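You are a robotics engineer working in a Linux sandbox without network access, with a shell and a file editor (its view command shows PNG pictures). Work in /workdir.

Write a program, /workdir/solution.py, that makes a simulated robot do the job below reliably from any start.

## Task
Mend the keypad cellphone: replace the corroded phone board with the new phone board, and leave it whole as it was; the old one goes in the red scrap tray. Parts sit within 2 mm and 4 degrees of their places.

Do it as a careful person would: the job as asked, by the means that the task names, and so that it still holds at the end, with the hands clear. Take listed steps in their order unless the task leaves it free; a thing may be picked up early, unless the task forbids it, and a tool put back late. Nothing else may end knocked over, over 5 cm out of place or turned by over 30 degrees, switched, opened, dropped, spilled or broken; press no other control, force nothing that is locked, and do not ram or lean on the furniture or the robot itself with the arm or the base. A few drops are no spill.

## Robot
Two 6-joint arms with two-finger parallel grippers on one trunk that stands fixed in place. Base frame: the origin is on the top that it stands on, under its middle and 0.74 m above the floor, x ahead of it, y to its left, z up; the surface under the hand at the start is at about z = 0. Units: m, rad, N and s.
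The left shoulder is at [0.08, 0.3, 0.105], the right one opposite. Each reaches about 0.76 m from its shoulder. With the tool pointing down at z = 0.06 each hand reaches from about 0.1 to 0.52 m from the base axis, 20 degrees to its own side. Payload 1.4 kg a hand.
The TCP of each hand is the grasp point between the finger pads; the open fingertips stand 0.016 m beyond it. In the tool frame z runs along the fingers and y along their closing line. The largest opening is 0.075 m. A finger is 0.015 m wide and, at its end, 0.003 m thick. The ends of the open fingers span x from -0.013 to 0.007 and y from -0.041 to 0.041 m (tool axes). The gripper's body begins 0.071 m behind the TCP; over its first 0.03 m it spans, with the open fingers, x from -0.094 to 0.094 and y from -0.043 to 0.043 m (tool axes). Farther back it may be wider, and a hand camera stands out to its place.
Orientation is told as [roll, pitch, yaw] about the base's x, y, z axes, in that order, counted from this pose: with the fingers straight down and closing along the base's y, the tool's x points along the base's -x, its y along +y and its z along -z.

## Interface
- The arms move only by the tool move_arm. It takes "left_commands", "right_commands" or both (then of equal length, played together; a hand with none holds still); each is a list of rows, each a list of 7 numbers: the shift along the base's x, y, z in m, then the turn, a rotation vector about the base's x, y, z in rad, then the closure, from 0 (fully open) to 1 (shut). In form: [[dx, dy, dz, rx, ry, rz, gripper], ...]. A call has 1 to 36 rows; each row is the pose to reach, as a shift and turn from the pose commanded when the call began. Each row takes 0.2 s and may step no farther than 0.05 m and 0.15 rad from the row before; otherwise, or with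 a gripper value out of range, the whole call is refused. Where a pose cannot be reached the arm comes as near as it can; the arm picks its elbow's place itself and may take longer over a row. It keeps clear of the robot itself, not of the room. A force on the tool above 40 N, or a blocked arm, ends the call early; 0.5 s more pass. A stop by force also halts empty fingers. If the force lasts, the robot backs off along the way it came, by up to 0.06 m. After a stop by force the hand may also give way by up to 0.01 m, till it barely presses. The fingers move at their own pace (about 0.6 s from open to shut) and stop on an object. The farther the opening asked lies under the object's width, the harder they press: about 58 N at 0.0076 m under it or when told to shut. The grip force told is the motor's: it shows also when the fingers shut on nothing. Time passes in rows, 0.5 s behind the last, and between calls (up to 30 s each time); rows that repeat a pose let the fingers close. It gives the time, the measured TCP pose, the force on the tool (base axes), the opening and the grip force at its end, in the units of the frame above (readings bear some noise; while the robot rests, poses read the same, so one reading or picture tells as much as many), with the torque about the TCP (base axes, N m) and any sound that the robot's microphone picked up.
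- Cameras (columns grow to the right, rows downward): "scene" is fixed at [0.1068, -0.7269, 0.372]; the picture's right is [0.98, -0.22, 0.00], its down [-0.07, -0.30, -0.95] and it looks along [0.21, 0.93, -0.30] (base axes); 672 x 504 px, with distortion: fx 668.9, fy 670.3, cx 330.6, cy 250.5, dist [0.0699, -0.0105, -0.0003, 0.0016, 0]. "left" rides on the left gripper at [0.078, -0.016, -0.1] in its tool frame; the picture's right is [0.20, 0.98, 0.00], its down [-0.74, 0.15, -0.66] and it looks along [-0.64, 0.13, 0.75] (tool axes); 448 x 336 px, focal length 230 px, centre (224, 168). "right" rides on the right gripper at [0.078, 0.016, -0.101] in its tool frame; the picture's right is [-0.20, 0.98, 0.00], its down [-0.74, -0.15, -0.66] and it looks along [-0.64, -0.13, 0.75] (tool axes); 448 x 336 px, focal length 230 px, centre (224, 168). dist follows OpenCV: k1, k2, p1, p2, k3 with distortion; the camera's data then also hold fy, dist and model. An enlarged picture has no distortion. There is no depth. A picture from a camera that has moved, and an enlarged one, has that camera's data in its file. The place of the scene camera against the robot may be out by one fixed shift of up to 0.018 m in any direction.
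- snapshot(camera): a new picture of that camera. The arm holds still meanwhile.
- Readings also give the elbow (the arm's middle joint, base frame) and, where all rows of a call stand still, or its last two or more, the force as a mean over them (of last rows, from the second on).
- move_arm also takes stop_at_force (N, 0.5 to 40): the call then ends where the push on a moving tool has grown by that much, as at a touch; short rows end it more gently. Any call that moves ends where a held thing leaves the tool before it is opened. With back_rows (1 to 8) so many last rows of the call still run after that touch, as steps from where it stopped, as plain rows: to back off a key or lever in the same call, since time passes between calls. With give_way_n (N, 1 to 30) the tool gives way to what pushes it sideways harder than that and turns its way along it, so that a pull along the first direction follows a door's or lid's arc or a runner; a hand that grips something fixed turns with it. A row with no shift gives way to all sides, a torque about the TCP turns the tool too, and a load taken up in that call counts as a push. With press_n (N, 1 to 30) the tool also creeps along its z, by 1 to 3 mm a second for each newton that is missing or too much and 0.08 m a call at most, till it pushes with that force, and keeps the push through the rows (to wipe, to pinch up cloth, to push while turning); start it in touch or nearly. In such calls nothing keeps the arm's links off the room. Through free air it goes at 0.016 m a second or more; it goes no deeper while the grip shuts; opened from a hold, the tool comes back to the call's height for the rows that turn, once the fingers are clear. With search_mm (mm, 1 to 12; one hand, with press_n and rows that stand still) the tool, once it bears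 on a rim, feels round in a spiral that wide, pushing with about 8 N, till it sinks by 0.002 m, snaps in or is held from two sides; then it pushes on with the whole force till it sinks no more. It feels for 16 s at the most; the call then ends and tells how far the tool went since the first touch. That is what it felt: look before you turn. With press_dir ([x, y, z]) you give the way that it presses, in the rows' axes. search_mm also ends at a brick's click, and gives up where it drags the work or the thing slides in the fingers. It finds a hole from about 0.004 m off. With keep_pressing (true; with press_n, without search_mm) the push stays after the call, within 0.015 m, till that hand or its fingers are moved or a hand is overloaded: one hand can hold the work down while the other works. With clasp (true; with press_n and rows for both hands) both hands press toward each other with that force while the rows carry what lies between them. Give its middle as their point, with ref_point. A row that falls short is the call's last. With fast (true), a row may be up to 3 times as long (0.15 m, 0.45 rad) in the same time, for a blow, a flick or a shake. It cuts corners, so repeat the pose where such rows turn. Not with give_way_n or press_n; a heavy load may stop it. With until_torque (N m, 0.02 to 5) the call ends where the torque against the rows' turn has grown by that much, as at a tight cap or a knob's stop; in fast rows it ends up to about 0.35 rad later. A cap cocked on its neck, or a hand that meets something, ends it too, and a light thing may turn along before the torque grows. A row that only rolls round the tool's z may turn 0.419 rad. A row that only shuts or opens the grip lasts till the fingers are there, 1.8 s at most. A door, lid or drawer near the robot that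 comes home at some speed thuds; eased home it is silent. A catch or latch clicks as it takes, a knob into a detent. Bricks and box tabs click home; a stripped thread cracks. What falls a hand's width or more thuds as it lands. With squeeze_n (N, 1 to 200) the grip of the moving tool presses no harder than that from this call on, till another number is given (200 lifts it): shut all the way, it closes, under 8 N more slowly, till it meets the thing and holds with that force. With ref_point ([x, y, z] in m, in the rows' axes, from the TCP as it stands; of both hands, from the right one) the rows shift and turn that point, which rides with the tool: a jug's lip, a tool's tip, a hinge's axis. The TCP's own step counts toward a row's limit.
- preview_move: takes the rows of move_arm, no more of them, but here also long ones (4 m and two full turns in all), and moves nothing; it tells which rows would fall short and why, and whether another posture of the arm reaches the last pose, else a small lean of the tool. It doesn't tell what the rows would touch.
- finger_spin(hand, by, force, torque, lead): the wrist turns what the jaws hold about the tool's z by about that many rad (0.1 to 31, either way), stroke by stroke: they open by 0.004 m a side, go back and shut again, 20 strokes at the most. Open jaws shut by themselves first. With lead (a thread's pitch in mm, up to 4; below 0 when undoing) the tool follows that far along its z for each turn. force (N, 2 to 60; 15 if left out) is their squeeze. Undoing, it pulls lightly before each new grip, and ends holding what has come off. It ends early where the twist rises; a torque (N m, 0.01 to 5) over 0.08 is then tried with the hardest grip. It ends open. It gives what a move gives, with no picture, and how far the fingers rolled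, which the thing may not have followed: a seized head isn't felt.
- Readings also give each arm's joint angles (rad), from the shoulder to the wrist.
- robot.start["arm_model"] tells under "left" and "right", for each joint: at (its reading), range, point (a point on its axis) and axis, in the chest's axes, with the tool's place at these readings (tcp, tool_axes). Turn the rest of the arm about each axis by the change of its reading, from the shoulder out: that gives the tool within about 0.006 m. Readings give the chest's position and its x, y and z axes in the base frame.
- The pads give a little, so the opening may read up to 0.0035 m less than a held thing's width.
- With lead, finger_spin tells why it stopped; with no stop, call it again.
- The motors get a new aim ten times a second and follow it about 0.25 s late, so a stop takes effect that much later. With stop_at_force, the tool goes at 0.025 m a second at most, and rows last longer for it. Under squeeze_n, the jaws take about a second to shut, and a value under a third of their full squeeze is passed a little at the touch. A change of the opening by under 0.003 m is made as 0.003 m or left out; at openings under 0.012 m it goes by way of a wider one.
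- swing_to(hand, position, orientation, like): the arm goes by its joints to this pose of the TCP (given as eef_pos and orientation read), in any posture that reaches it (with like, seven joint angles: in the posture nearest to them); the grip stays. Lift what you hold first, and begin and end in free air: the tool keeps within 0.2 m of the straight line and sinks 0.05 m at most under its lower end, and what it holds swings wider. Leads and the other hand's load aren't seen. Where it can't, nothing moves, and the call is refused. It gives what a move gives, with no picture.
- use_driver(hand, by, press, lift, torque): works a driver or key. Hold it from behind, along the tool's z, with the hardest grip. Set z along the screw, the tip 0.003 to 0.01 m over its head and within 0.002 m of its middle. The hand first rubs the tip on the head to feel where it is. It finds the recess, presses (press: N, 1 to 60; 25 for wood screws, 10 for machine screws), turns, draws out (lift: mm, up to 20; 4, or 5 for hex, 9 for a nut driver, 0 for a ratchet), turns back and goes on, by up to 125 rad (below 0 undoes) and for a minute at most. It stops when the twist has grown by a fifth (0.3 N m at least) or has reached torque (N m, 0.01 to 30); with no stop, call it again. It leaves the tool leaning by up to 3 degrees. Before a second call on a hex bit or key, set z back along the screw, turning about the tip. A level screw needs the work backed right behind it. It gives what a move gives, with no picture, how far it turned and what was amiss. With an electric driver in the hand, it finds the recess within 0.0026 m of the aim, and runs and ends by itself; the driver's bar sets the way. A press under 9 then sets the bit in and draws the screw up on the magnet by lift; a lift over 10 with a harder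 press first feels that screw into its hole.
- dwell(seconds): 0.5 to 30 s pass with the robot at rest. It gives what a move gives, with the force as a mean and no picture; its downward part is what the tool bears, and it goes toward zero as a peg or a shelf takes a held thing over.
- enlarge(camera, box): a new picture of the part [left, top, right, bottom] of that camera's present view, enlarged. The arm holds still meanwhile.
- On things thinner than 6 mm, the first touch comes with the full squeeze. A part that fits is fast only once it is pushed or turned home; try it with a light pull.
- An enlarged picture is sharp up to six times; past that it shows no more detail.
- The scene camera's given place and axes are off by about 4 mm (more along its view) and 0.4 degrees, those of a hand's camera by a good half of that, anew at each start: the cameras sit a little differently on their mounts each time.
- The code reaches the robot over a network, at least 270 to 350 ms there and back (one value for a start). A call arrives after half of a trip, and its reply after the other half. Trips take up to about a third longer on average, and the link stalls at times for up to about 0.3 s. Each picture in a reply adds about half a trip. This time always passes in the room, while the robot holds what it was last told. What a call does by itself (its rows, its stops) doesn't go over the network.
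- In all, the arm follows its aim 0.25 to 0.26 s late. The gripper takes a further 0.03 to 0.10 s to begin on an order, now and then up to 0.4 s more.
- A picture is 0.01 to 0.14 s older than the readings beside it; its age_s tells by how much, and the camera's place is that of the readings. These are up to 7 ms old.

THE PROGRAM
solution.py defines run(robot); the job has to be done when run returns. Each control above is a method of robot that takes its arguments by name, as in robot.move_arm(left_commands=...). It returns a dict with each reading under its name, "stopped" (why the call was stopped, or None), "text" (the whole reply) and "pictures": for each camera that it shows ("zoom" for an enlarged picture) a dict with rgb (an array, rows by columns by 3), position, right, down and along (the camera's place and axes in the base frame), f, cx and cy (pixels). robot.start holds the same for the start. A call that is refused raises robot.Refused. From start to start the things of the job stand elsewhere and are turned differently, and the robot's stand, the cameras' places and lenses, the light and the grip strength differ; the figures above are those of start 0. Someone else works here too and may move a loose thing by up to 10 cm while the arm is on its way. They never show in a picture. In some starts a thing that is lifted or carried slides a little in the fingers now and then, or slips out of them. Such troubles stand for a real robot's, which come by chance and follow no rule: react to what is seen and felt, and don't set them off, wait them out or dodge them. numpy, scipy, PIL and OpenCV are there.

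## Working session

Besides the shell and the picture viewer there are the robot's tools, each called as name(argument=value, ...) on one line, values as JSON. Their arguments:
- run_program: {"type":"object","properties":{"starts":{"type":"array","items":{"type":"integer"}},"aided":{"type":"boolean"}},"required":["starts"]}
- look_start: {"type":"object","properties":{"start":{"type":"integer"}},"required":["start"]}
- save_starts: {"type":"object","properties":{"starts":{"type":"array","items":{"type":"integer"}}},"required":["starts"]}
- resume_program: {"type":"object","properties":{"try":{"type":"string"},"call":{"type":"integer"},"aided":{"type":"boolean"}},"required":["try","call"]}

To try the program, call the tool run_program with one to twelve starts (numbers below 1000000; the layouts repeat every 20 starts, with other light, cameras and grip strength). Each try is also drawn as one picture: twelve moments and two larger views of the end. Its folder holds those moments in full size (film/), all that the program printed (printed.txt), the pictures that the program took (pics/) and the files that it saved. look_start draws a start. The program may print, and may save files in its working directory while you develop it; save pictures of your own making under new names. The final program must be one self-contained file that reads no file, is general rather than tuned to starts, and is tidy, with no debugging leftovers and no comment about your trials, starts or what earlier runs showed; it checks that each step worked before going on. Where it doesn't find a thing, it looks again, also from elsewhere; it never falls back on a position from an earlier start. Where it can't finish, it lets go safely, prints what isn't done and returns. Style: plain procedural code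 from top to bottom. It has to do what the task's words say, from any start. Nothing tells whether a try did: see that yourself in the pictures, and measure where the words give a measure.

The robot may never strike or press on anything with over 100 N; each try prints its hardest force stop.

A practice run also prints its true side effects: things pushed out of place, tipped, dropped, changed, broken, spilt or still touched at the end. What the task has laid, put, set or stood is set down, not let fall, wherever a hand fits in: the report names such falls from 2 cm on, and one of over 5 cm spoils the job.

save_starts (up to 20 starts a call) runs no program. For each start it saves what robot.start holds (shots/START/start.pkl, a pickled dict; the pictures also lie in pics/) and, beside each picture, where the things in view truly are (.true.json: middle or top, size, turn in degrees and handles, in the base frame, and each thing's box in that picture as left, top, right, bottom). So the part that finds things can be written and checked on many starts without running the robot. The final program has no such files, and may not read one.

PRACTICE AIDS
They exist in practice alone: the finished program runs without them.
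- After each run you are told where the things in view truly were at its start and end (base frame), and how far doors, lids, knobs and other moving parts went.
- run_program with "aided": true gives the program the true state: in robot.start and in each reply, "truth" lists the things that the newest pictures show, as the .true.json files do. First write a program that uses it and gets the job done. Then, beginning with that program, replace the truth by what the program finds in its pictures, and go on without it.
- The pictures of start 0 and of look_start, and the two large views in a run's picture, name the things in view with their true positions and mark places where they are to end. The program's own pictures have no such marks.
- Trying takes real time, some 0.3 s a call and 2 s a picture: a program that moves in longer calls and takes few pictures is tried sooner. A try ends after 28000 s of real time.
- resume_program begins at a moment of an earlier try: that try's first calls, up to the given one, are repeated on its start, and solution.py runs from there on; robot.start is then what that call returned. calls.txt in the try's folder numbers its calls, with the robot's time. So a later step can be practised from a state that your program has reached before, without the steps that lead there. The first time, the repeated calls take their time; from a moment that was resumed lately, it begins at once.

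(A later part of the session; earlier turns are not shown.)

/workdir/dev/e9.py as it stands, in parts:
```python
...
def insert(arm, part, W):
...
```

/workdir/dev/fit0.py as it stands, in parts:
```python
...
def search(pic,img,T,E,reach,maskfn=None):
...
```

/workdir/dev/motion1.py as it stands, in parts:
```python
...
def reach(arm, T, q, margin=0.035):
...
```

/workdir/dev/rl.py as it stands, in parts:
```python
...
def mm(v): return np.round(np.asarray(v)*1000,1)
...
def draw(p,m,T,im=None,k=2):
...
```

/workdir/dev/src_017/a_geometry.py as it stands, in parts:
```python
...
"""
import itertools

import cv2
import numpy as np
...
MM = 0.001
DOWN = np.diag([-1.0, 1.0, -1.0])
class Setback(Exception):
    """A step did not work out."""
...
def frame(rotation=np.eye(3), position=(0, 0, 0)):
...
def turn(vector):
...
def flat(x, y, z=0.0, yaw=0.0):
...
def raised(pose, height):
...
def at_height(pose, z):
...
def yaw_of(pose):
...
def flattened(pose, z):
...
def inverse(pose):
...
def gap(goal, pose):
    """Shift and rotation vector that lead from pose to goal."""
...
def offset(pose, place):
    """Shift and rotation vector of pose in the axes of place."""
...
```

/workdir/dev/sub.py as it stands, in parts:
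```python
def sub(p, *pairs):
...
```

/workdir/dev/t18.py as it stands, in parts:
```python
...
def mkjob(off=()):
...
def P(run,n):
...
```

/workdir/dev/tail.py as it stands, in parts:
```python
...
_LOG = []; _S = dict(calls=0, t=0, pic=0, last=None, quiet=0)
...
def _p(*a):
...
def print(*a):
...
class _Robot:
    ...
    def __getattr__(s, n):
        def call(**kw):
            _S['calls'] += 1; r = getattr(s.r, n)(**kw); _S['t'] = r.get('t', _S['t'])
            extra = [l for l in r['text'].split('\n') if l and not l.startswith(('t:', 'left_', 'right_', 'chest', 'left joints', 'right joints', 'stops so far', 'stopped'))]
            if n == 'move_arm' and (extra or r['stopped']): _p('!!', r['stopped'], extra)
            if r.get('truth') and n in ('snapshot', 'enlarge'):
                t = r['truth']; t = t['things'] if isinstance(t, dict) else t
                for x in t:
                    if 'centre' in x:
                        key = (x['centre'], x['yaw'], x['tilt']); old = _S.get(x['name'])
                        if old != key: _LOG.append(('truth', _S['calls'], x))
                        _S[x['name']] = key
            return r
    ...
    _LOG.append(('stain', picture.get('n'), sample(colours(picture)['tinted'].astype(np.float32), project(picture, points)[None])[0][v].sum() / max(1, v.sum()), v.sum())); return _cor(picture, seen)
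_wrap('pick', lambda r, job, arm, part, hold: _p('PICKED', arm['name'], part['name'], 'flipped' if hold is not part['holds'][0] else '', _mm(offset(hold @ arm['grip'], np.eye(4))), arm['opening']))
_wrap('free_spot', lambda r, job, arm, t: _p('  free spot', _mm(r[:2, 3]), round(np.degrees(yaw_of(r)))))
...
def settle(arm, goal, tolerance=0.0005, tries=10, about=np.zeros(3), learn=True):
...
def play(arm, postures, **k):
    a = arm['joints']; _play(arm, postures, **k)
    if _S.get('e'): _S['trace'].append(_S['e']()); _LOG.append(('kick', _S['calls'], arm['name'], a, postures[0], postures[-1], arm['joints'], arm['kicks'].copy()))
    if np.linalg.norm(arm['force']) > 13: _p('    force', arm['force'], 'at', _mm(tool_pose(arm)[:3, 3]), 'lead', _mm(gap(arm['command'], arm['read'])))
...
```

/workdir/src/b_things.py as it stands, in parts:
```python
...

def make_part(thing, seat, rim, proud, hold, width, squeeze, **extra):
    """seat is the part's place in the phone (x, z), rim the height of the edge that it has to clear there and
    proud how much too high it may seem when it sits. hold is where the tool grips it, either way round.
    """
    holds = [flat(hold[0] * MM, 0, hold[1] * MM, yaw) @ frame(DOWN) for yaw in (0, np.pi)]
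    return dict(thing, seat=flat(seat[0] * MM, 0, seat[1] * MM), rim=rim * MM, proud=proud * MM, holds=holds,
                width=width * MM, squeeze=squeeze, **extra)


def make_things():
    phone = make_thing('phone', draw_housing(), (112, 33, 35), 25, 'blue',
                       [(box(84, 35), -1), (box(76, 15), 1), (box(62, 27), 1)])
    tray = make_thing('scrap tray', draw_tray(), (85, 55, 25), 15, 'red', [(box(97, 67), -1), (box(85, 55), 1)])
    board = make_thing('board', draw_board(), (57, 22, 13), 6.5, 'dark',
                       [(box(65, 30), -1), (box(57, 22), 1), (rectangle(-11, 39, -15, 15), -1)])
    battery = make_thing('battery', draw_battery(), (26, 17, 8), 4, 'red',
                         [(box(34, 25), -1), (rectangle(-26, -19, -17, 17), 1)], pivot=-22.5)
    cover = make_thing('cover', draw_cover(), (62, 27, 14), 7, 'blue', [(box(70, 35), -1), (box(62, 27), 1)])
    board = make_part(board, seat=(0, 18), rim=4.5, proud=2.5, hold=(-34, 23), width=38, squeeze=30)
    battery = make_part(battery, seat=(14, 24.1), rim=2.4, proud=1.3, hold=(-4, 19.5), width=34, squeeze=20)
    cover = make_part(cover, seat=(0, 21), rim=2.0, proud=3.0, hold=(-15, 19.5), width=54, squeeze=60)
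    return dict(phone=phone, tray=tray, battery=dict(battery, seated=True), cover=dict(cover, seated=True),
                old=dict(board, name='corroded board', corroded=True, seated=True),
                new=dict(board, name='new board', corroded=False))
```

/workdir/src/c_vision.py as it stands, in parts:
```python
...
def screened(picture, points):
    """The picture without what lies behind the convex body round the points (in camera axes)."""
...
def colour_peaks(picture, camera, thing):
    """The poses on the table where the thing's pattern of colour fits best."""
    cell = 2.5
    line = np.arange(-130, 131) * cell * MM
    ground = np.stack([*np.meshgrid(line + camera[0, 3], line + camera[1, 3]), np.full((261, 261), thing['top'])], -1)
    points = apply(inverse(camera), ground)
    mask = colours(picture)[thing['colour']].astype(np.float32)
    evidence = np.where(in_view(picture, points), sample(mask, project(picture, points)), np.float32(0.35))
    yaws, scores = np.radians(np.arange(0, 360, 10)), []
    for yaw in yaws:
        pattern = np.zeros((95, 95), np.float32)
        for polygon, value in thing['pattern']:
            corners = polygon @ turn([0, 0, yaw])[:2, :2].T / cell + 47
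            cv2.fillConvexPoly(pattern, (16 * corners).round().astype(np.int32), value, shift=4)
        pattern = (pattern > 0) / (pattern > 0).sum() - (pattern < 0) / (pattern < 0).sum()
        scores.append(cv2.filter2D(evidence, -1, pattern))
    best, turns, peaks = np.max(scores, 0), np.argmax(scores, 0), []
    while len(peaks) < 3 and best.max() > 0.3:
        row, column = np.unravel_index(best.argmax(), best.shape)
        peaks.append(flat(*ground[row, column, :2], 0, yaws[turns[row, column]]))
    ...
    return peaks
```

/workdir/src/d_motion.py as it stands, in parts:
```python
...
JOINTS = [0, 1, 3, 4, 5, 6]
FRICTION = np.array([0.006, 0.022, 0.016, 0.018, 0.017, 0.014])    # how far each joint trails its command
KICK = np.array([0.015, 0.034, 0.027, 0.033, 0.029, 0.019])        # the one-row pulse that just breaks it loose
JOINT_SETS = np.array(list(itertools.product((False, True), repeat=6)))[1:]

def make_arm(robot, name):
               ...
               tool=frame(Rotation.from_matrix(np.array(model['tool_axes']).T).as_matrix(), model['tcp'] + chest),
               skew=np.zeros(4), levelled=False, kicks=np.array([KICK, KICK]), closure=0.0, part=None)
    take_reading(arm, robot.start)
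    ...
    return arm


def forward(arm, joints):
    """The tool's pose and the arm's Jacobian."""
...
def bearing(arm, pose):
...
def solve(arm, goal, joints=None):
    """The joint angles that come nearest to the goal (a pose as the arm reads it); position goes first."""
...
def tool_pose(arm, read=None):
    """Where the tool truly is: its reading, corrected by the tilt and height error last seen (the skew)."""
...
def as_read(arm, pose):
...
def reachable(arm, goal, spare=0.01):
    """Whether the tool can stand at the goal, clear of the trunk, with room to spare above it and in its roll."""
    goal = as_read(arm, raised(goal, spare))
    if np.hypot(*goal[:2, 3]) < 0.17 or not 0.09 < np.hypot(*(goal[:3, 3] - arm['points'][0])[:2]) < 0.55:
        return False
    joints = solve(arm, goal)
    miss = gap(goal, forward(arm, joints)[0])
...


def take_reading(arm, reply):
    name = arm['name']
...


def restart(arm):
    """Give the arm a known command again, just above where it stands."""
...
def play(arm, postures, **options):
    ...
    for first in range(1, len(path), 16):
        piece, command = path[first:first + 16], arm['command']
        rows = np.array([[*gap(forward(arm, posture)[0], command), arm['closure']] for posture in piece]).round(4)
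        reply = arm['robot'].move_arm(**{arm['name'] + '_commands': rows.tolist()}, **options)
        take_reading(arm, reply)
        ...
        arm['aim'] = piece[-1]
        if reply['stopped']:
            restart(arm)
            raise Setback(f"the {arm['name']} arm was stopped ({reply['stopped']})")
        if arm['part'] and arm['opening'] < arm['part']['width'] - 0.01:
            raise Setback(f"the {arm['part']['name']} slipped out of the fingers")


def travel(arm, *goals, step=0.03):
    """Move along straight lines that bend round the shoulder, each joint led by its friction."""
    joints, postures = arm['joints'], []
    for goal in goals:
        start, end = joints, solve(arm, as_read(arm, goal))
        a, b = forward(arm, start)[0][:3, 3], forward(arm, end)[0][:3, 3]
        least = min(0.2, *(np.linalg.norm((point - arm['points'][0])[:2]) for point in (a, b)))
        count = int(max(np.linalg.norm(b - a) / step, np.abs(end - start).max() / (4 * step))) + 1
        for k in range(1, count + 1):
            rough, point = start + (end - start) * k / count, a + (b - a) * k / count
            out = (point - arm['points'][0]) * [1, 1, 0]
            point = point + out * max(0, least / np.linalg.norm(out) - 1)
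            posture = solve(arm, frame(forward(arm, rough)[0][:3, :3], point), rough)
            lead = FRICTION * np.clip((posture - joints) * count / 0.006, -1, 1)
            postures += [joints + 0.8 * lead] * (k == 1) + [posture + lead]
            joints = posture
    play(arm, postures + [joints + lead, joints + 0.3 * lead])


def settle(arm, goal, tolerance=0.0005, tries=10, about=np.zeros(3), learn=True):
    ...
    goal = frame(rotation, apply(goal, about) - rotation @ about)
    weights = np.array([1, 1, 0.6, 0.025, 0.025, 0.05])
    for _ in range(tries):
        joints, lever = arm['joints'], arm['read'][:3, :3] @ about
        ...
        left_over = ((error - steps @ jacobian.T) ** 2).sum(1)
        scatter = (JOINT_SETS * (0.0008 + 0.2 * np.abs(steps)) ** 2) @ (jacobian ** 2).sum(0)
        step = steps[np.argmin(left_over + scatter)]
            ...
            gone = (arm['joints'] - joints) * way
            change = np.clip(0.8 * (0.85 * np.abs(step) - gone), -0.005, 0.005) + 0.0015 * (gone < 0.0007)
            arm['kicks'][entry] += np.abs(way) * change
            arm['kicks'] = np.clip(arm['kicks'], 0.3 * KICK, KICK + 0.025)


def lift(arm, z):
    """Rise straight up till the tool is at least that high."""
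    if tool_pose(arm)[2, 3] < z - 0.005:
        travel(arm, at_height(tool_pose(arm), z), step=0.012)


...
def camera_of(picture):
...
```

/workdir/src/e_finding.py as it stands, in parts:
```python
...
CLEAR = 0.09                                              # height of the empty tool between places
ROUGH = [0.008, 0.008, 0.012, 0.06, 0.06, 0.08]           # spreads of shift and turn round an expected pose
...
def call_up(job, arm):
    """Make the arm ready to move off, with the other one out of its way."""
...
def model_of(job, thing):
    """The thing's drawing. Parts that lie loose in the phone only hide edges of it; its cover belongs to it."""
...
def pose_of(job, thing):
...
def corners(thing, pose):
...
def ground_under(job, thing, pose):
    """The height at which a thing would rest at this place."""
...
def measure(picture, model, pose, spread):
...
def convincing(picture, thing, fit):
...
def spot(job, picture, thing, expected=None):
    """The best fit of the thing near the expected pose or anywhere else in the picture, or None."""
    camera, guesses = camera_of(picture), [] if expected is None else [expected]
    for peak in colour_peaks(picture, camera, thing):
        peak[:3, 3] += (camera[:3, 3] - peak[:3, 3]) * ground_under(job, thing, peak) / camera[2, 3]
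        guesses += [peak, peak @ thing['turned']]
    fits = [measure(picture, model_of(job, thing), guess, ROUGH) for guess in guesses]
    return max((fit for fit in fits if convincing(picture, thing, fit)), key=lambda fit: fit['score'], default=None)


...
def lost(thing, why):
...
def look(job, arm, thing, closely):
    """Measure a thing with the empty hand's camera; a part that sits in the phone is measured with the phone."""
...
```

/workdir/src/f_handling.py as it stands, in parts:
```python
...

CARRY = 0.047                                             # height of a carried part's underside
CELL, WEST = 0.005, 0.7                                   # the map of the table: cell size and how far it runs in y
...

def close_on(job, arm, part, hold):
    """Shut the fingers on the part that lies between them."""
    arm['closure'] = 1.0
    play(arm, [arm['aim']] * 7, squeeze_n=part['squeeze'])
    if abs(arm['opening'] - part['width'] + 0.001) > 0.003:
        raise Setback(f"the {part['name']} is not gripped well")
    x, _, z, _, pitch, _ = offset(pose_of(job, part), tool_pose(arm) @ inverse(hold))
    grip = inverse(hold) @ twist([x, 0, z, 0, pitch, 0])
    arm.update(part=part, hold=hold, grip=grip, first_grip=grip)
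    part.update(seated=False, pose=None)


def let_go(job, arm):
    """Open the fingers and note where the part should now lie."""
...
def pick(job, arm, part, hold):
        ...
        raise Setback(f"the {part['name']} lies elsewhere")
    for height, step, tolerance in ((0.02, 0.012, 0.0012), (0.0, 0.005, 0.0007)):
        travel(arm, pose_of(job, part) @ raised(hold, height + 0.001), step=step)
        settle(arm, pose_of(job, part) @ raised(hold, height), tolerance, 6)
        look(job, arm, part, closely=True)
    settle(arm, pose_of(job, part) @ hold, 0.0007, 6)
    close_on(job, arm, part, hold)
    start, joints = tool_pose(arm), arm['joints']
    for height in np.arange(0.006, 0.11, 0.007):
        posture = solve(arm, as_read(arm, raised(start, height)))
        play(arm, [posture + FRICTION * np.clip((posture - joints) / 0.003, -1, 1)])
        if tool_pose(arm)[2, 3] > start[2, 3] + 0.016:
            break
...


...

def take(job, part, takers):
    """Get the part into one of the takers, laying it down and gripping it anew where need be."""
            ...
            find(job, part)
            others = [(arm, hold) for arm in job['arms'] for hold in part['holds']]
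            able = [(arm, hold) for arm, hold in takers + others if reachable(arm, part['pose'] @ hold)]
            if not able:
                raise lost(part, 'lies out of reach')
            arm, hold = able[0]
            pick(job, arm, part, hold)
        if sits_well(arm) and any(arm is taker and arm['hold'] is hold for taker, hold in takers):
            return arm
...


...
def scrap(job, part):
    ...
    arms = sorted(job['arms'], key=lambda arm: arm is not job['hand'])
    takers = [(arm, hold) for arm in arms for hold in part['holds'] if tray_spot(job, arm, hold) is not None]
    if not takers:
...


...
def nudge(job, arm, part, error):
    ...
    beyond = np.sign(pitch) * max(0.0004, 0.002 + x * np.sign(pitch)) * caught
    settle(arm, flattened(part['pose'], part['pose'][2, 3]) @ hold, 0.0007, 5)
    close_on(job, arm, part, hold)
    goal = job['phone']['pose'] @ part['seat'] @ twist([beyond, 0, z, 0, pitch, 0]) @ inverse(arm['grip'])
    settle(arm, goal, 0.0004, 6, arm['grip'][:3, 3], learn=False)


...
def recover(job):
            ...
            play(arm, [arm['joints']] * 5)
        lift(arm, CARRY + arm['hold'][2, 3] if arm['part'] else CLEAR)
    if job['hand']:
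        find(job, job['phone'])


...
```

```bash
cd /workdir; python dev/show.py 019_start36 | sed -n '/Done: take the battery/,+60p' | grep -v settle | cut -c1-170; python dev/show.py 019_start33 | grep -B6 -A3 "Setback: the scrap" | cut -c1-170
```

```text
[86 165s] >>> Done: take the battery out
[88 169s]     spot phone share 0.86 score 215 at [373.1 115.6  -0.4] -91 tilt 0.015
[88 169s]   look left corroded board [371.9 116.2  18. ] -91.0 skew [  0.4 104.1  -2.7]
[93 176s]     fit873 share 0.89 n 355 score 208 d [ 2.   0.1  0.7 -5.3  1.4 -5.9]
[93 176s]   look left corroded board [372.3 114.   18. ] -91.3 skew [ 1.3 98.7 -3.5]
[98 183s]     fit873 share 0.84 n 323 score 185 d [-0.8  0.4  0.3  1.2  2.8  1.9]
[98 183s]   look left corroded board [372.6 114.7  18. ] -91.2 skew [-1.7 98.7 -3.9]
[105 194s] PICKED left corroded board  [-0.9  0.  -0.2  0.   8.5  0. ] 0.0372
[106 197s]     force [-7.7 10.8 -4.3] at [348.2 -74.2  71.5] lead [-0.3  0.7 -3.5 13.   8.5 -9.1]
[107]      TRUE corroded phone board [341, -80, 54] -120.0 tilt 1
[107 197s]     fit852 share 0.91 n 263 score 143 d [ 0.2 -0.3  0.6 -2.1 -0.3 -5.5]
[107 197s]   in hand [-0.3 -0.2 -0.1 -0.8  7.1 -4.1] w 0.0372
[107 197s]     no spot scrap tray
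[107 197s] >>> Setback: the scrap tray is not where it was.
[107 197s]   free spot [360. 520.] -60
[110]      TRUE corroded phone board [363, 508, 46] -59.0 tilt 0
[110 204s]     fit852 share 0.94 n 289 score 161 d [ 0.1 -0.4  0.7 -3.1  0.4 -6.5]
[110 204s]   in hand [-0.6 -0.3  0.3 -1.2  7.5 -5.9] w 0.0372
[113 211s]   let go corroded board [357.8 520.4   3.3] F [ 0.5 -0.1  8.9]
[117]      TRUE corroded phone board [361, 506, 7] -59.0 tilt 0
[117 218s]     spot corroded board share 0.84 score 205 at [355.8 521.5   6. ] -60 tilt 0.018
[117 218s]   look left corroded board [356.7 520.5   0. ] -60.0 skew [-19.6  99.8 -10.9]
[122 230s]     spot scrap tray share 1.00 score 254 at [ 333.8 -107.2   -2.4] -121 tilt 0.027
[127 244s]     spot corroded board share 0.83 score 204 at [358.4 519.1  -0.2] -60 tilt 0.008
[127 244s]   look left corroded board [357.7 518.8   0. ] -60.2 skew [-16.8 106.9 -10.6]
[130 249s]     fit852 share 0.94 n 410 score 231 d [-0.   0.3 -0.9 -2.4 -5.6  0.5]
[130 249s]   look left corroded board [358.  519.3   0. ] -60.1 skew [-11.9 103.5  -9.4]
[133 254s]     fit852 share 0.92 n 396 score 213 d [-0.8 -0.1 -0.3 -1.6 -1.7  0.5]
[133 254s]   look left corroded board [357.5 519.9  -0. ] -60.1 skew [-10.6 101.6  -9.1]
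[139 264s] PICKED left corroded board  [-0.3  0.   0.3  0.   2.5  0. ] 0.0372
[142]      TRUE corroded phone board [346, -88, 53] -120.0 tilt 1
[142 270s]     fit852 share 0.89 n 264 score 144 d [ 0.1  0.  -0.3  1.4 -0.6  0.4]
[142 270s]   in hand [-0.5 -0.   0.3  0.5  3.1  0.6] w 0.0372
[142 270s]     no spot scrap tray
[142 270s] >>> Setback: the scrap tray is not where it was.
[142 270s]   free spot [360. 520.] -60
[145]      TRUE corroded phone board [362, 507, 51] -58.0 tilt 0
[145 278s]     fit852 share 0.93 n 286 score 161 d [-0.1 -0.1 -0.   0.1  1.2  0.3]
[145 278s]   in hand [-0.5 -0.1  0.2  0.1  3.5  0.2] w 0.0372
[148 285s]   let go corroded board [358.1 518.9  -0.9] F [1.3 0.6 6.4]
[152]      TRUE corroded phone board [361, 506, 7] -59.0 tilt 0
[152 291s]     spot corroded board share 0.84 score 206 at [355.8 520.1   1.2] -60 tilt 0.007
[152 291s]   look left corroded board [355.9 519.5   0. ] -59.9 skew [-16.  106.  -10.6]
[158 305s]     spot scrap tray share 1.00 score 257 at [ 333.6 -106.8   -2.3] -121 tilt 0.023
[163 318s]     spot corroded board share 0.84 score 204 at [357.4 518.2   0.3] -60 tilt 0.005
[163 318s]   look left corroded board [357.6 517.8   0. ] -60.1 skew [-20.4 107.8 -11.1]
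[166 324s]     fit852 share 0.93 n 403 score 229 d [ -0.2  -0.1  -1.5  -5.3 -10.4   3.9]
[166 324s]   look left corroded board [357.4 518.4   0. ] -59.9 skew [-11.3 100.5  -9.2]
[172 333s]     fit852 share 0.92 n 398 score 210 d [-1.7  1.1  0.1  3.8  0.3  2.1]
[172 333s]   look left corroded board [357.4 520.4   0. ] -59.8 skew [-10.9 104.3  -9.4]
[88 174s]       settle 0.4 [ 0.   0.4 -0. ] [  8.1 -13.2  -1.5]
[93 183s] PICKED left corroded board  [ 0.3  0.  -0.3  0.   7.4  0. ] 0.0372
[95]      TRUE corroded phone board [325, -48, 50] -106.0 tilt 1
[95 186s]     fit852 share 0.93 n 263 score 146 d [-0.2  0.   0.1  2.2 -3.6 -1.1]
[95 186s]   in hand [ 0.   0.1 -0.2  0.5  5.3 -0.7] w 0.0372
[95 186s]     no spot scrap tray
[95 186s] >>> Setback: the scrap tray is not where it was.
[95 186s]   free spot [320. 500.] 0
[98]      TRUE corroded phone board [327, 491, 51] -5.0 tilt 1
[98 193s]     fit852 share 0.93 n 276 score 154 d [-0.8 -0.2  0.8  3.6  0.6 -0.4]
--
[120 237s]       settle 0.6 [ 0.1 -0.4  0.4] [11.7  4.7 -0.6]
[126 247s] PICKED left corroded board  [-0.1  0.  -0.6  0.   5.3  0. ] 0.0372
[129]      TRUE corroded phone board [322, -49, 50] -104.0 tilt 2
[129 253s]     fit852 share 0.91 n 259 score 144 d [ 0.4  0.3 -0.4  3.9 -4.6  4.5]
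[129 253s]   in hand [-0.   0.1 -0.6  1.2  3.9  3.1] w 0.0372
[129 253s]     no spot scrap tray
[129 253s] >>> Setback: the scrap tray is not where it was.
[129 253s]   free spot [320. 500.] 0
[132]      TRUE corroded phone board [326, 491, 51] -5.0 tilt 1
[132 260s]     fit852 share 0.89 n 275 score 156 d [-0.1  0.1  0.1  5.5  1.6  6.5]
```

```bash
cd /workdir; cat > dev/t19.py <<'E'
exec(open('/workdir/dev/t18.py').read().split("if __name__")[0])
ims=[]
for run,n,T in (('019_start36',107,flat(.334,-.107,0,np.radians(-121))),('019_start36',142,flat(.334,-.107,0,np.radians(-121))),('019_start33',95,flat(.317,-.068,0,np.radians(-101))),('019_start33',129,flat(.317,-.068,0,np.radians(-101)))):
    J=mkjob(('cover','battery')); p,d=P(run,n); p=screened(p,corners(J['old'],inverse(d['mount'])@d['grip'])); best=None
    for q in colour_peaks(p,camera_of(p),J['tray'])+[T]:
        f=measure(p,J['tray']['model'],q,ROUGH); print(run,n,mm(q[:2,3]),round(np.degrees(yaw_of(q))),round(f['share'],2),f['count'],round(f['score']),mm((camera_of(p)@f['pose'])[:3,3]))
        if best is None or f['score']>best['score']: best=f
    ims.append(draw(p,J['tray']['model'],best['pose'],k=1.3))
cv2.imwrite('/tmp/m.png',np.vstack([np.hstack(ims[:2]),np.hstack(ims[2:])]))
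E
python dev/t19.py
```

```text
019_start36 107 [ 334. -107.] -121 0.44 102 27 [ 333.6 -112.    -3. ]
019_start36 142 [ 334. -107.] -121 0.47 108 34 [ 332.6 -110.6   -3.7]
019_start33 95 [333.2 -47.1] 170 0.63 185 48 [340.5 -60.3 -20.3]
019_start33 95 [317. -68.] -101 0.91 189 94 [315.3 -80.3  -0.2]
019_start33 129 [323.1 -46.1] 170 0.64 188 29 [340.8 -61.3 -22.6]
019_start33 129 [317. -68.] -101 0.97 203 106 [314.  -81.5   0.2]
```

View /tmp/m.png

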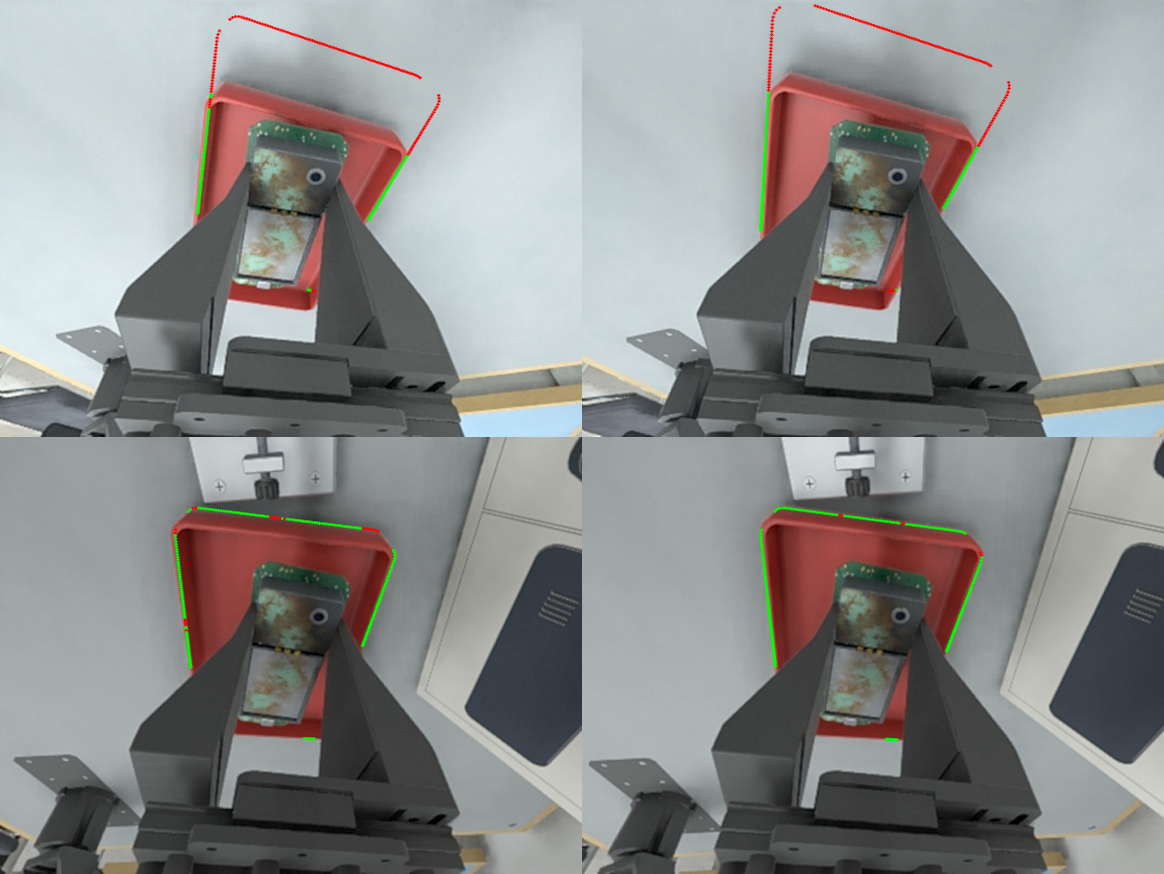

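```bash
cd /workdir; cp -r src dev/src_019; cat dev/sub.py; cat > /tmp/p.py <<'E'
import sys; sys.path.insert(0,'/workdir/dev')
from sub import sub
sub('/workdir/src/a_geometry.py', ("import itertools\n", "import itertools\nimport re\n"))
sub('/workdir/src/b_things.py',
('''def make_part(thing, seat, rim, proud, hold, width, squeeze, **extra):
    """seat is the part's place in the phone (x, z), rim the height of the edge that it has to clear there and
    proud how much too high it may seem when it sits. hold is where the tool grips it, either way round.
    """
    holds = [flat(hold[0] * MM, 0, hold[1] * MM, yaw) @ frame(DOWN) for yaw in (0, np.pi)]
    return dict(thing, seat=flat(seat[0] * MM, 0, seat[1] * MM), rim=rim * MM, proud=proud * MM, holds=holds,
                width=width * MM, squeeze=squeeze, **extra)
''','''def make_part(thing, seat, rim, proud, grips, width, squeeze):
    """seat is the part's place in the phone (x, z), rim the height of the edge that it has to clear there and
    proud how much too high it may seem when it sits.

    The tool can hold it at each of the grips (x, z), either way round, upright or leaning. The first hold is the
    one for work on the phone; the others serve to fetch the part from an awkward place.
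    """
    holds = [flat(x * MM, 0, (z + 5 * lean) * MM, yaw) @ frame(DOWN @ turn([0, -lean, 0]))
             for lean in (0, 0.3, -0.3) for x, z in grips for yaw in (0, np.pi)]
    return dict(thing, seat=flat(seat[0] * MM, 0, seat[1] * MM), rim=rim * MM, proud=proud * MM, holds=holds,
                width=width * MM, squeeze=squeeze, misses=0)
'''),
("hold=(-34, 23), width=38","grips=[(-34, 23), (28, 19.5)], width=38"),
("hold=(-4, 19.5), width=34","grips=[(-4, 19.5)], width=34"),
("hold=(-15, 19.5), width=54","grips=[(-15, 19.5), (30, 19.5)], width=54"))
sub('/workdir/src/c_vision.py', ("best.max() > 0.3:", "best.max() > 0.25:"))
sub('/workdir/src/d_motion.py',
('''FRICTION = np.array([0.006, 0.022, 0.016, 0.018, 0.017, 0.014])    # how far each joint trails its command
KICK = np.array([0.015, 0.034, 0.027, 0.033, 0.029, 0.019])        # the one-row pulse that just breaks it loose
JOINT_SETS''','''# For each joint, turning backwards and forwards: how far it trails its command, and the pulse that breaks it loose.
FRICTION = np.array([[7, 33, 18, 19, 18, 14], [7, 21, 14, 18, 18, 14]]) / 1000
KICK = np.array([[15, 46, 31, 30, 30, 22], [15, 32, 24, 30, 30, 22]]) / 1000
JERKINESS = np.array([1.5, 1, 4, 1, 1, 1])
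JOINT_SETS'''),
("kicks=np.array([KICK, KICK])","kicks=KICK.copy()"),
('''    """Whether the tool can stand at the goal, clear of the trunk, with room to spare above it and in its roll."""
    goal = as_read(arm, raised(goal, spare))
    if np.hypot(*goal[:2, 3]) < 0.17 or not 0.09 < np.hypot(*(goal[:3, 3] - arm['points'][0])[:2]) < 0.55:
        return False
''','''    """Whether the joints can bring the tool to the goal, with room to spare round it and in its roll."""
    goal = as_read(arm, raised(goal, spare))
    if min(np.hypot(*goal[:2, 3]) - 0.02, np.hypot(*(goal[:3, 3] - arm['points'][0])[:2])) < 0.08 + 2.4 * spare:
        return False
'''),
('''def take_reading(arm, reply):''','''def rows_for(arm, postures):
    return np.array([[*gap(forward(arm, joints)[0], arm['command']), arm['closure']] for joints in postures]).round(4)


def ends_short(reply, rows):
    """Whether the reply names the last of the rows as out of the arm's reach."""
    return bool(re.search(rf'(row|,) {len(rows)} \\(row', reply['text']))


def unhindered(arm, goal):
    """Whether the arm stays clear of the robot's own body at the goal, and a little nearer to the shoulder."""
    nearer = flat(*turn([0, 0, bearing(arm, goal)]) @ [-0.012, 0, -0.004]) @ goal
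    above, there = (solve(arm, as_read(arm, pose)) for pose in (raised(goal, 0.07), nearer))
    rows = rows_for(arm, [*np.linspace(arm['aim'], above, 10), there])
    return not ends_short(arm['robot'].preview_move(**{arm['name'] + '_commands': rows.tolist()}), rows)


def take_reading(arm, reply):'''),
('''        piece, command = path[first:first + 16], arm['command']
        rows = np.array([[*gap(forward(arm, posture)[0], command), arm['closure']] for posture in piece]).round(4)
''','''        piece, command = path[first:first + 16], arm['command']
        rows = rows_for(arm, piece)
'''),
('''        if reply['stopped']:
            restart(arm)
            raise Setback(f"the {arm['name']} arm was stopped ({reply['stopped']})")
''','''        if reply['stopped'] or ends_short(reply, rows):
            restart(arm)
            raise Setback(f"the {arm['name']} arm was stopped ({reply['stopped'] or 'out of reach'})")
'''),
('''def travel(arm, *goals, step=0.03):
    """Move along straight lines that bend round the shoulder, each joint led by its friction."""
    joints, postures = arm['joints'], []
    for goal in goals:
        start, end = joints, solve(arm, as_read(arm, goal))
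        a, b = forward(arm, start)[0][:3, 3], forward(arm, end)[0][:3, 3]
        least = min(0.2, *(np.linalg.norm((point - arm['points'][0])[:2]) for point in (a, b)))
        count = int(max(np.linalg.norm(b - a) / step, np.abs(end - start).max() / (4 * step))) + 1
        for k in range(1, count + 1):
            rough, point = start + (end - start) * k / count, a + (b - a) * k / count
            out = (point - arm['points'][0]) * [1, 1, 0]
            point = point + out * max(0, least / np.linalg.norm(out) - 1)
            posture = solve(arm, frame(forward(arm, rough)[0][:3, :3], point), rough)
            lead = FRICTION * np.clip((posture - joints) * count / 0.006, -1, 1)
            postures += [joints + 0.8 * lead] * (k == 1) + [posture + lead]
            joints = posture
    play(arm, postures + [joints + lead, joints + 0.3 * lead])
''','''def lead_for(change):
    """How far the command has to run ahead of joints that are to turn by this much."""
    return np.where(change > 0, FRICTION[1], FRICTION[0]) * np.clip(change / 0.006, -1, 1)


def travel(arm, goal, step=0.03):
    """Move along a straight line that bends round the shoulder, each joint led by its friction."""
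    start, end = arm['joints'], solve(arm, as_read(arm, goal))
    a, b = forward(arm, start)[0][:3, 3], forward(arm, end)[0][:3, 3]
    least = min(0.22, *(np.linalg.norm((point - arm['points'][0])[:2]) for point in (a, b)))
    count = int(max(np.linalg.norm(b - a) / step, np.abs(end - start).max() / (4 * step))) + 1
    joints, postures = start, []
    for k in range(1, count + 1):
        rough, point = start + (end - start) * k / count, a + (b - a) * k / count
        out = (point - arm['points'][0]) * [1, 1, 0]
        point = point + out * max(0, least / np.linalg.norm(out) - 1)
        posture = solve(arm, frame(forward(arm, rough)[0][:3, :3], point), rough)
        lead = lead_for((posture - joints) * count)
        postures += [joints + 0.8 * lead] * (k == 1) + [posture + lead]
        joints = posture
    play(arm, postures + [joints + lead, joints + 0.3 * lead])
'''),
("    weights = np.array([1, 1, 0.6, 0.025, 0.025, 0.05])\n    for _ in range(tries):","    weights = np.array([1, 1, 0.5, 0.02, 0.02, 0.05])\n    for _ in range(tries):"),
('''            return
        steps =''','''            return
        if np.linalg.norm(error) > 0.03:
            raise Setback(f"the {arm['name']} arm does not follow")
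        steps ='''),
("scatter = (JOINT_SETS * (0.0008 + 0.2 * np.abs(steps)) ** 2)","scatter = (JOINT_SETS * JERKINESS * (0.0008 + 0.2 * np.abs(steps))) ** 2"),
("change = np.clip(0.8 * (0.85 * np.abs(step) - gone), -0.005, 0.005) + 0.0015 * (gone < 0.0007)","change = np.clip(0.6 * (0.85 * np.abs(step) - gone), -0.004, 0.004) + 0.0015 * (gone < 0.0007)"),
("arm['kicks'] = np.clip(arm['kicks'], 0.3 * KICK, KICK + 0.025)","arm['kicks'] = np.clip(arm['kicks'], 0.5 * KICK, 1.5 * KICK)"),
('''    if tool_pose(arm)[2, 3] < z - 0.005:
        travel(arm, at_height(tool_pose(arm), z), step=0.012)
''','''    for extra in (0, 0.003, 0.006):
        if tool_pose(arm)[2, 3] < z - 0.004:
            travel(arm, at_height(tool_pose(arm), z + extra), step=0.012)
'''))
sub('/workdir/src/e_finding.py',
('''    camera, guesses = camera_of(picture), [] if expected is None else [expected]
    for peak in colour_peaks(picture, camera, thing):
        peak[:3, 3] += (camera[:3, 3] - peak[:3, 3]) * ground_under(job, thing, peak) / camera[2, 3]
        guesses += [peak, peak @ thing['turned']]
    fits = [measure(picture, model_of(job, thing), guess, ROUGH) for guess in guesses]
    return max((fit for fit in fits if convincing(picture, thing, fit)), key=lambda fit: fit['score'], default=None)
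''','''    camera, likely, nearby = camera_of(picture), [], []
    if expected is not None:
        likely.append(expected)
        nearby = [expected @ flat(x, y) for x in (-0.025, 0, 0.025) for y in (-0.025, 0, 0.025) if x or y]
    for peak in colour_peaks(picture, camera, thing):
        peak[:3, 3] += (camera[:3, 3] - peak[:3, 3]) * ground_under(job, thing, peak) / camera[2, 3]
        likely += [peak, peak @ thing['turned']]
    for guesses in (likely, nearby):
        fits = [measure(picture, model_of(job, thing), guess, ROUGH) for guess in guesses]
        fits = [fit for fit in fits if convincing(picture, thing, fit)]
        if fits:
            return max(fits, key=lambda fit: fit['score'])
    return None
'''))
sub('/workdir/src/f_handling.py',
("CARRY = 0.047 ","CARRY = 0.055 "),
('''    for height, step, tolerance in ((0.02, 0.012, 0.0012), (0.0, 0.005, 0.0007)):
        travel(arm, pose_of(job, part) @ raised(hold, height + 0.001), step=step)
        settle(arm, pose_of(job, part) @ raised(hold, height), tolerance, 6)
        look(job, arm, part, closely=True)
    settle(arm, pose_of(job, part) @ hold, 0.0007, 6)
    close_on(job, arm, part, hold)
    start, joints = tool_pose(arm), arm['joints']
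    for height in np.arange(0.006, 0.11, 0.007):
        posture = solve(arm, as_read(arm, raised(start, height)))
        play(arm, [posture + FRICTION * np.clip((posture - joints) / 0.003, -1, 1)])
''','''    for height, step in ((0.02, 0.012), (0.002, 0.005)):
        travel(arm, pose_of(job, part) @ raised(hold, height), step=step)
        settle(arm, pose_of(job, part) @ raised(hold, height - 0.001), 0.0012, 6)
        look(job, arm, part, closely=True)
    close_on(job, arm, part, hold, pose_of(job, part))
    start, joints = tool_pose(arm), arm['joints']
    for height in np.arange(0.006, 0.11, 0.007):
        posture = solve(arm, as_read(arm, raised(start, height)))
        play(arm, [posture + lead_for(posture - joints)])
'''),
('''def close_on(job, arm, part, hold):
    """Shut the fingers on the part that lies between them."""
    arm['closure'] = 1.0
    play(arm, [arm['aim']] * 7, squeeze_n=part['squeeze'])
    if abs(arm['opening'] - part['width'] + 0.001) > 0.003:
        raise Setback(f"the {part['name']} is not gripped well")
''','''def close_on(job, arm, part, hold, pose):
    """Centre the open fingers on the part at this pose, and shut them."""
    part['misses'] += 1
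    settle(arm, pose @ hold, 0.0007, 12)
    if (np.abs(offset(tool_pose(arm) @ inverse(hold), pose)[:3]) > [0.005, 0.003, 0.0025]).any():
        raise Setback(f"the fingers do not get round the {part['name']}")
    arm['closure'] = 1.0
    play(arm, [arm['aim']] * 7, squeeze_n=part['squeeze'])
    if abs(arm['opening'] - part['width'] + 0.001) > 0.003:
        part.update(pose=pose, seated=False)
        raise Setback(f"the {part['name']} is not gripped well")
'''),
("    part.update(seated=False, pose=None)\n\n\ndef let_go","    part.update(seated=False, pose=None, misses=0)\n\n\ndef let_go"),
('''def take(job, part, takers):''','''def choose_hold(job, part, takers):
    """An arm and a hold for a loose part: a taker if one can reach it, but not one that has missed it twice."""
    arms = sorted(job['arms'], key=lambda arm: arm is not takers[0][0])
    choices = takers + [(arm, hold) for arm in arms for hold in part['holds'] if not among(takers, arm, hold)]
    able = []
    for arm, hold in choices:
        if len(able) <= part['misses'] // 2 and reachable(arm, part['pose'] @ hold):
            call_up(job, arm)
            able += [(arm, hold)] * unhindered(arm, part['pose'] @ hold)
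    if not able:
        raise lost(part, 'lies out of reach')
    return able[-1]


def among(takers, arm, hold):
    return any(arm is taker and hold is grip for taker, grip in takers)


def take(job, part, takers):'''),
('''            others = [(arm, hold) for arm in job['arms'] for hold in part['holds']]
            able = [(arm, hold) for arm, hold in takers + others if reachable(arm, part['pose'] @ hold)]
            if not able:
                raise lost(part, 'lies out of reach')
            arm, hold = able[0]
''','''            arm, hold = choose_hold(job, part, takers)
'''),
("any(arm is taker and arm['hold'] is hold for taker, hold in takers):","among(takers, arm, arm['hold']):"),
("for hold in part['holds'] if tray_spot","for hold in part['holds'][:2] if tray_spot"),
('''    settle(arm, flattened(part['pose'], part['pose'][2, 3]) @ hold, 0.0007, 5)
    close_on(job, arm, part, hold)
''','''    close_on(job, arm, part, hold, flattened(part['pose'], part['pose'][2, 3]))
'''),
('''        lift(arm, CARRY + arm['hold'][2, 3] if arm['part'] else CLEAR)
''','''        lift(arm, CARRY + arm['hold'][2, 3] if arm['part'] else CLEAR)
        restart(arm)
'''))
sub('/workdir/dev/tail.py',
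("    if _S.get('e'): _S['trace']","    _LOG.append(('play', _S['calls'], arm['name'], a, np.array(postures), arm['joints'], arm['force'], tool_pose(arm), bool(_S.get('e'))))\n    if _S.get('e'): _S['trace']"),
("'flipped' if hold is not part['holds'][0] else ''","'hold', [h is hold for h in part['holds']].index(True)"),
("            if n == 'move_arm' and","            if n == 'preview_move': _p('  preview', r['text'][:150])\n            if n == 'move_arm' and"))
E
python /tmp/p.py; grep -n "scatter" src/d_motion.py; sh dev/build.sh
```

```text
def sub(p, *pairs):
    p='/workdir/'+p; s=open(p).read()
    for a,b in pairs:
        assert s.count(a)==1,(p,a,s.count(a))
        s=s.replace(a,b)
    open(p,'w').write(s)
168:        scatter = (JOINT_SETS * (0.0008 + 0.2 * np.abs(steps)) ** 2) @ (jacobian ** 2).sum(0)
169:        step = steps[np.argmin(left_over + scatter)]
1230 ../solution.pyTraceback (most recent call last):
  File "/tmp/p.py", line 3, in <module>
    sub('/workdir/src/a_geometry.py', ("import itertools\n", "import itertools\nimport re\n"))
    ~~~^^^^^^^^^^^^^^^^^^^^^^^^^^^^^^^^^^^^^^^^^^^^^^^^^^^^^^^^^^^^^^^^^^^^^^^^^^^^^^^^^^^^^^^
  File "/workdir/dev/sub.py", line 2, in sub
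    p='/workdir/'+p; s=open(p).read()
                       ~~~~^^^
FileNotFoundError: [Errno 2] No such file or directory: '/workdir//workdir/src/a_geometry.py'
```

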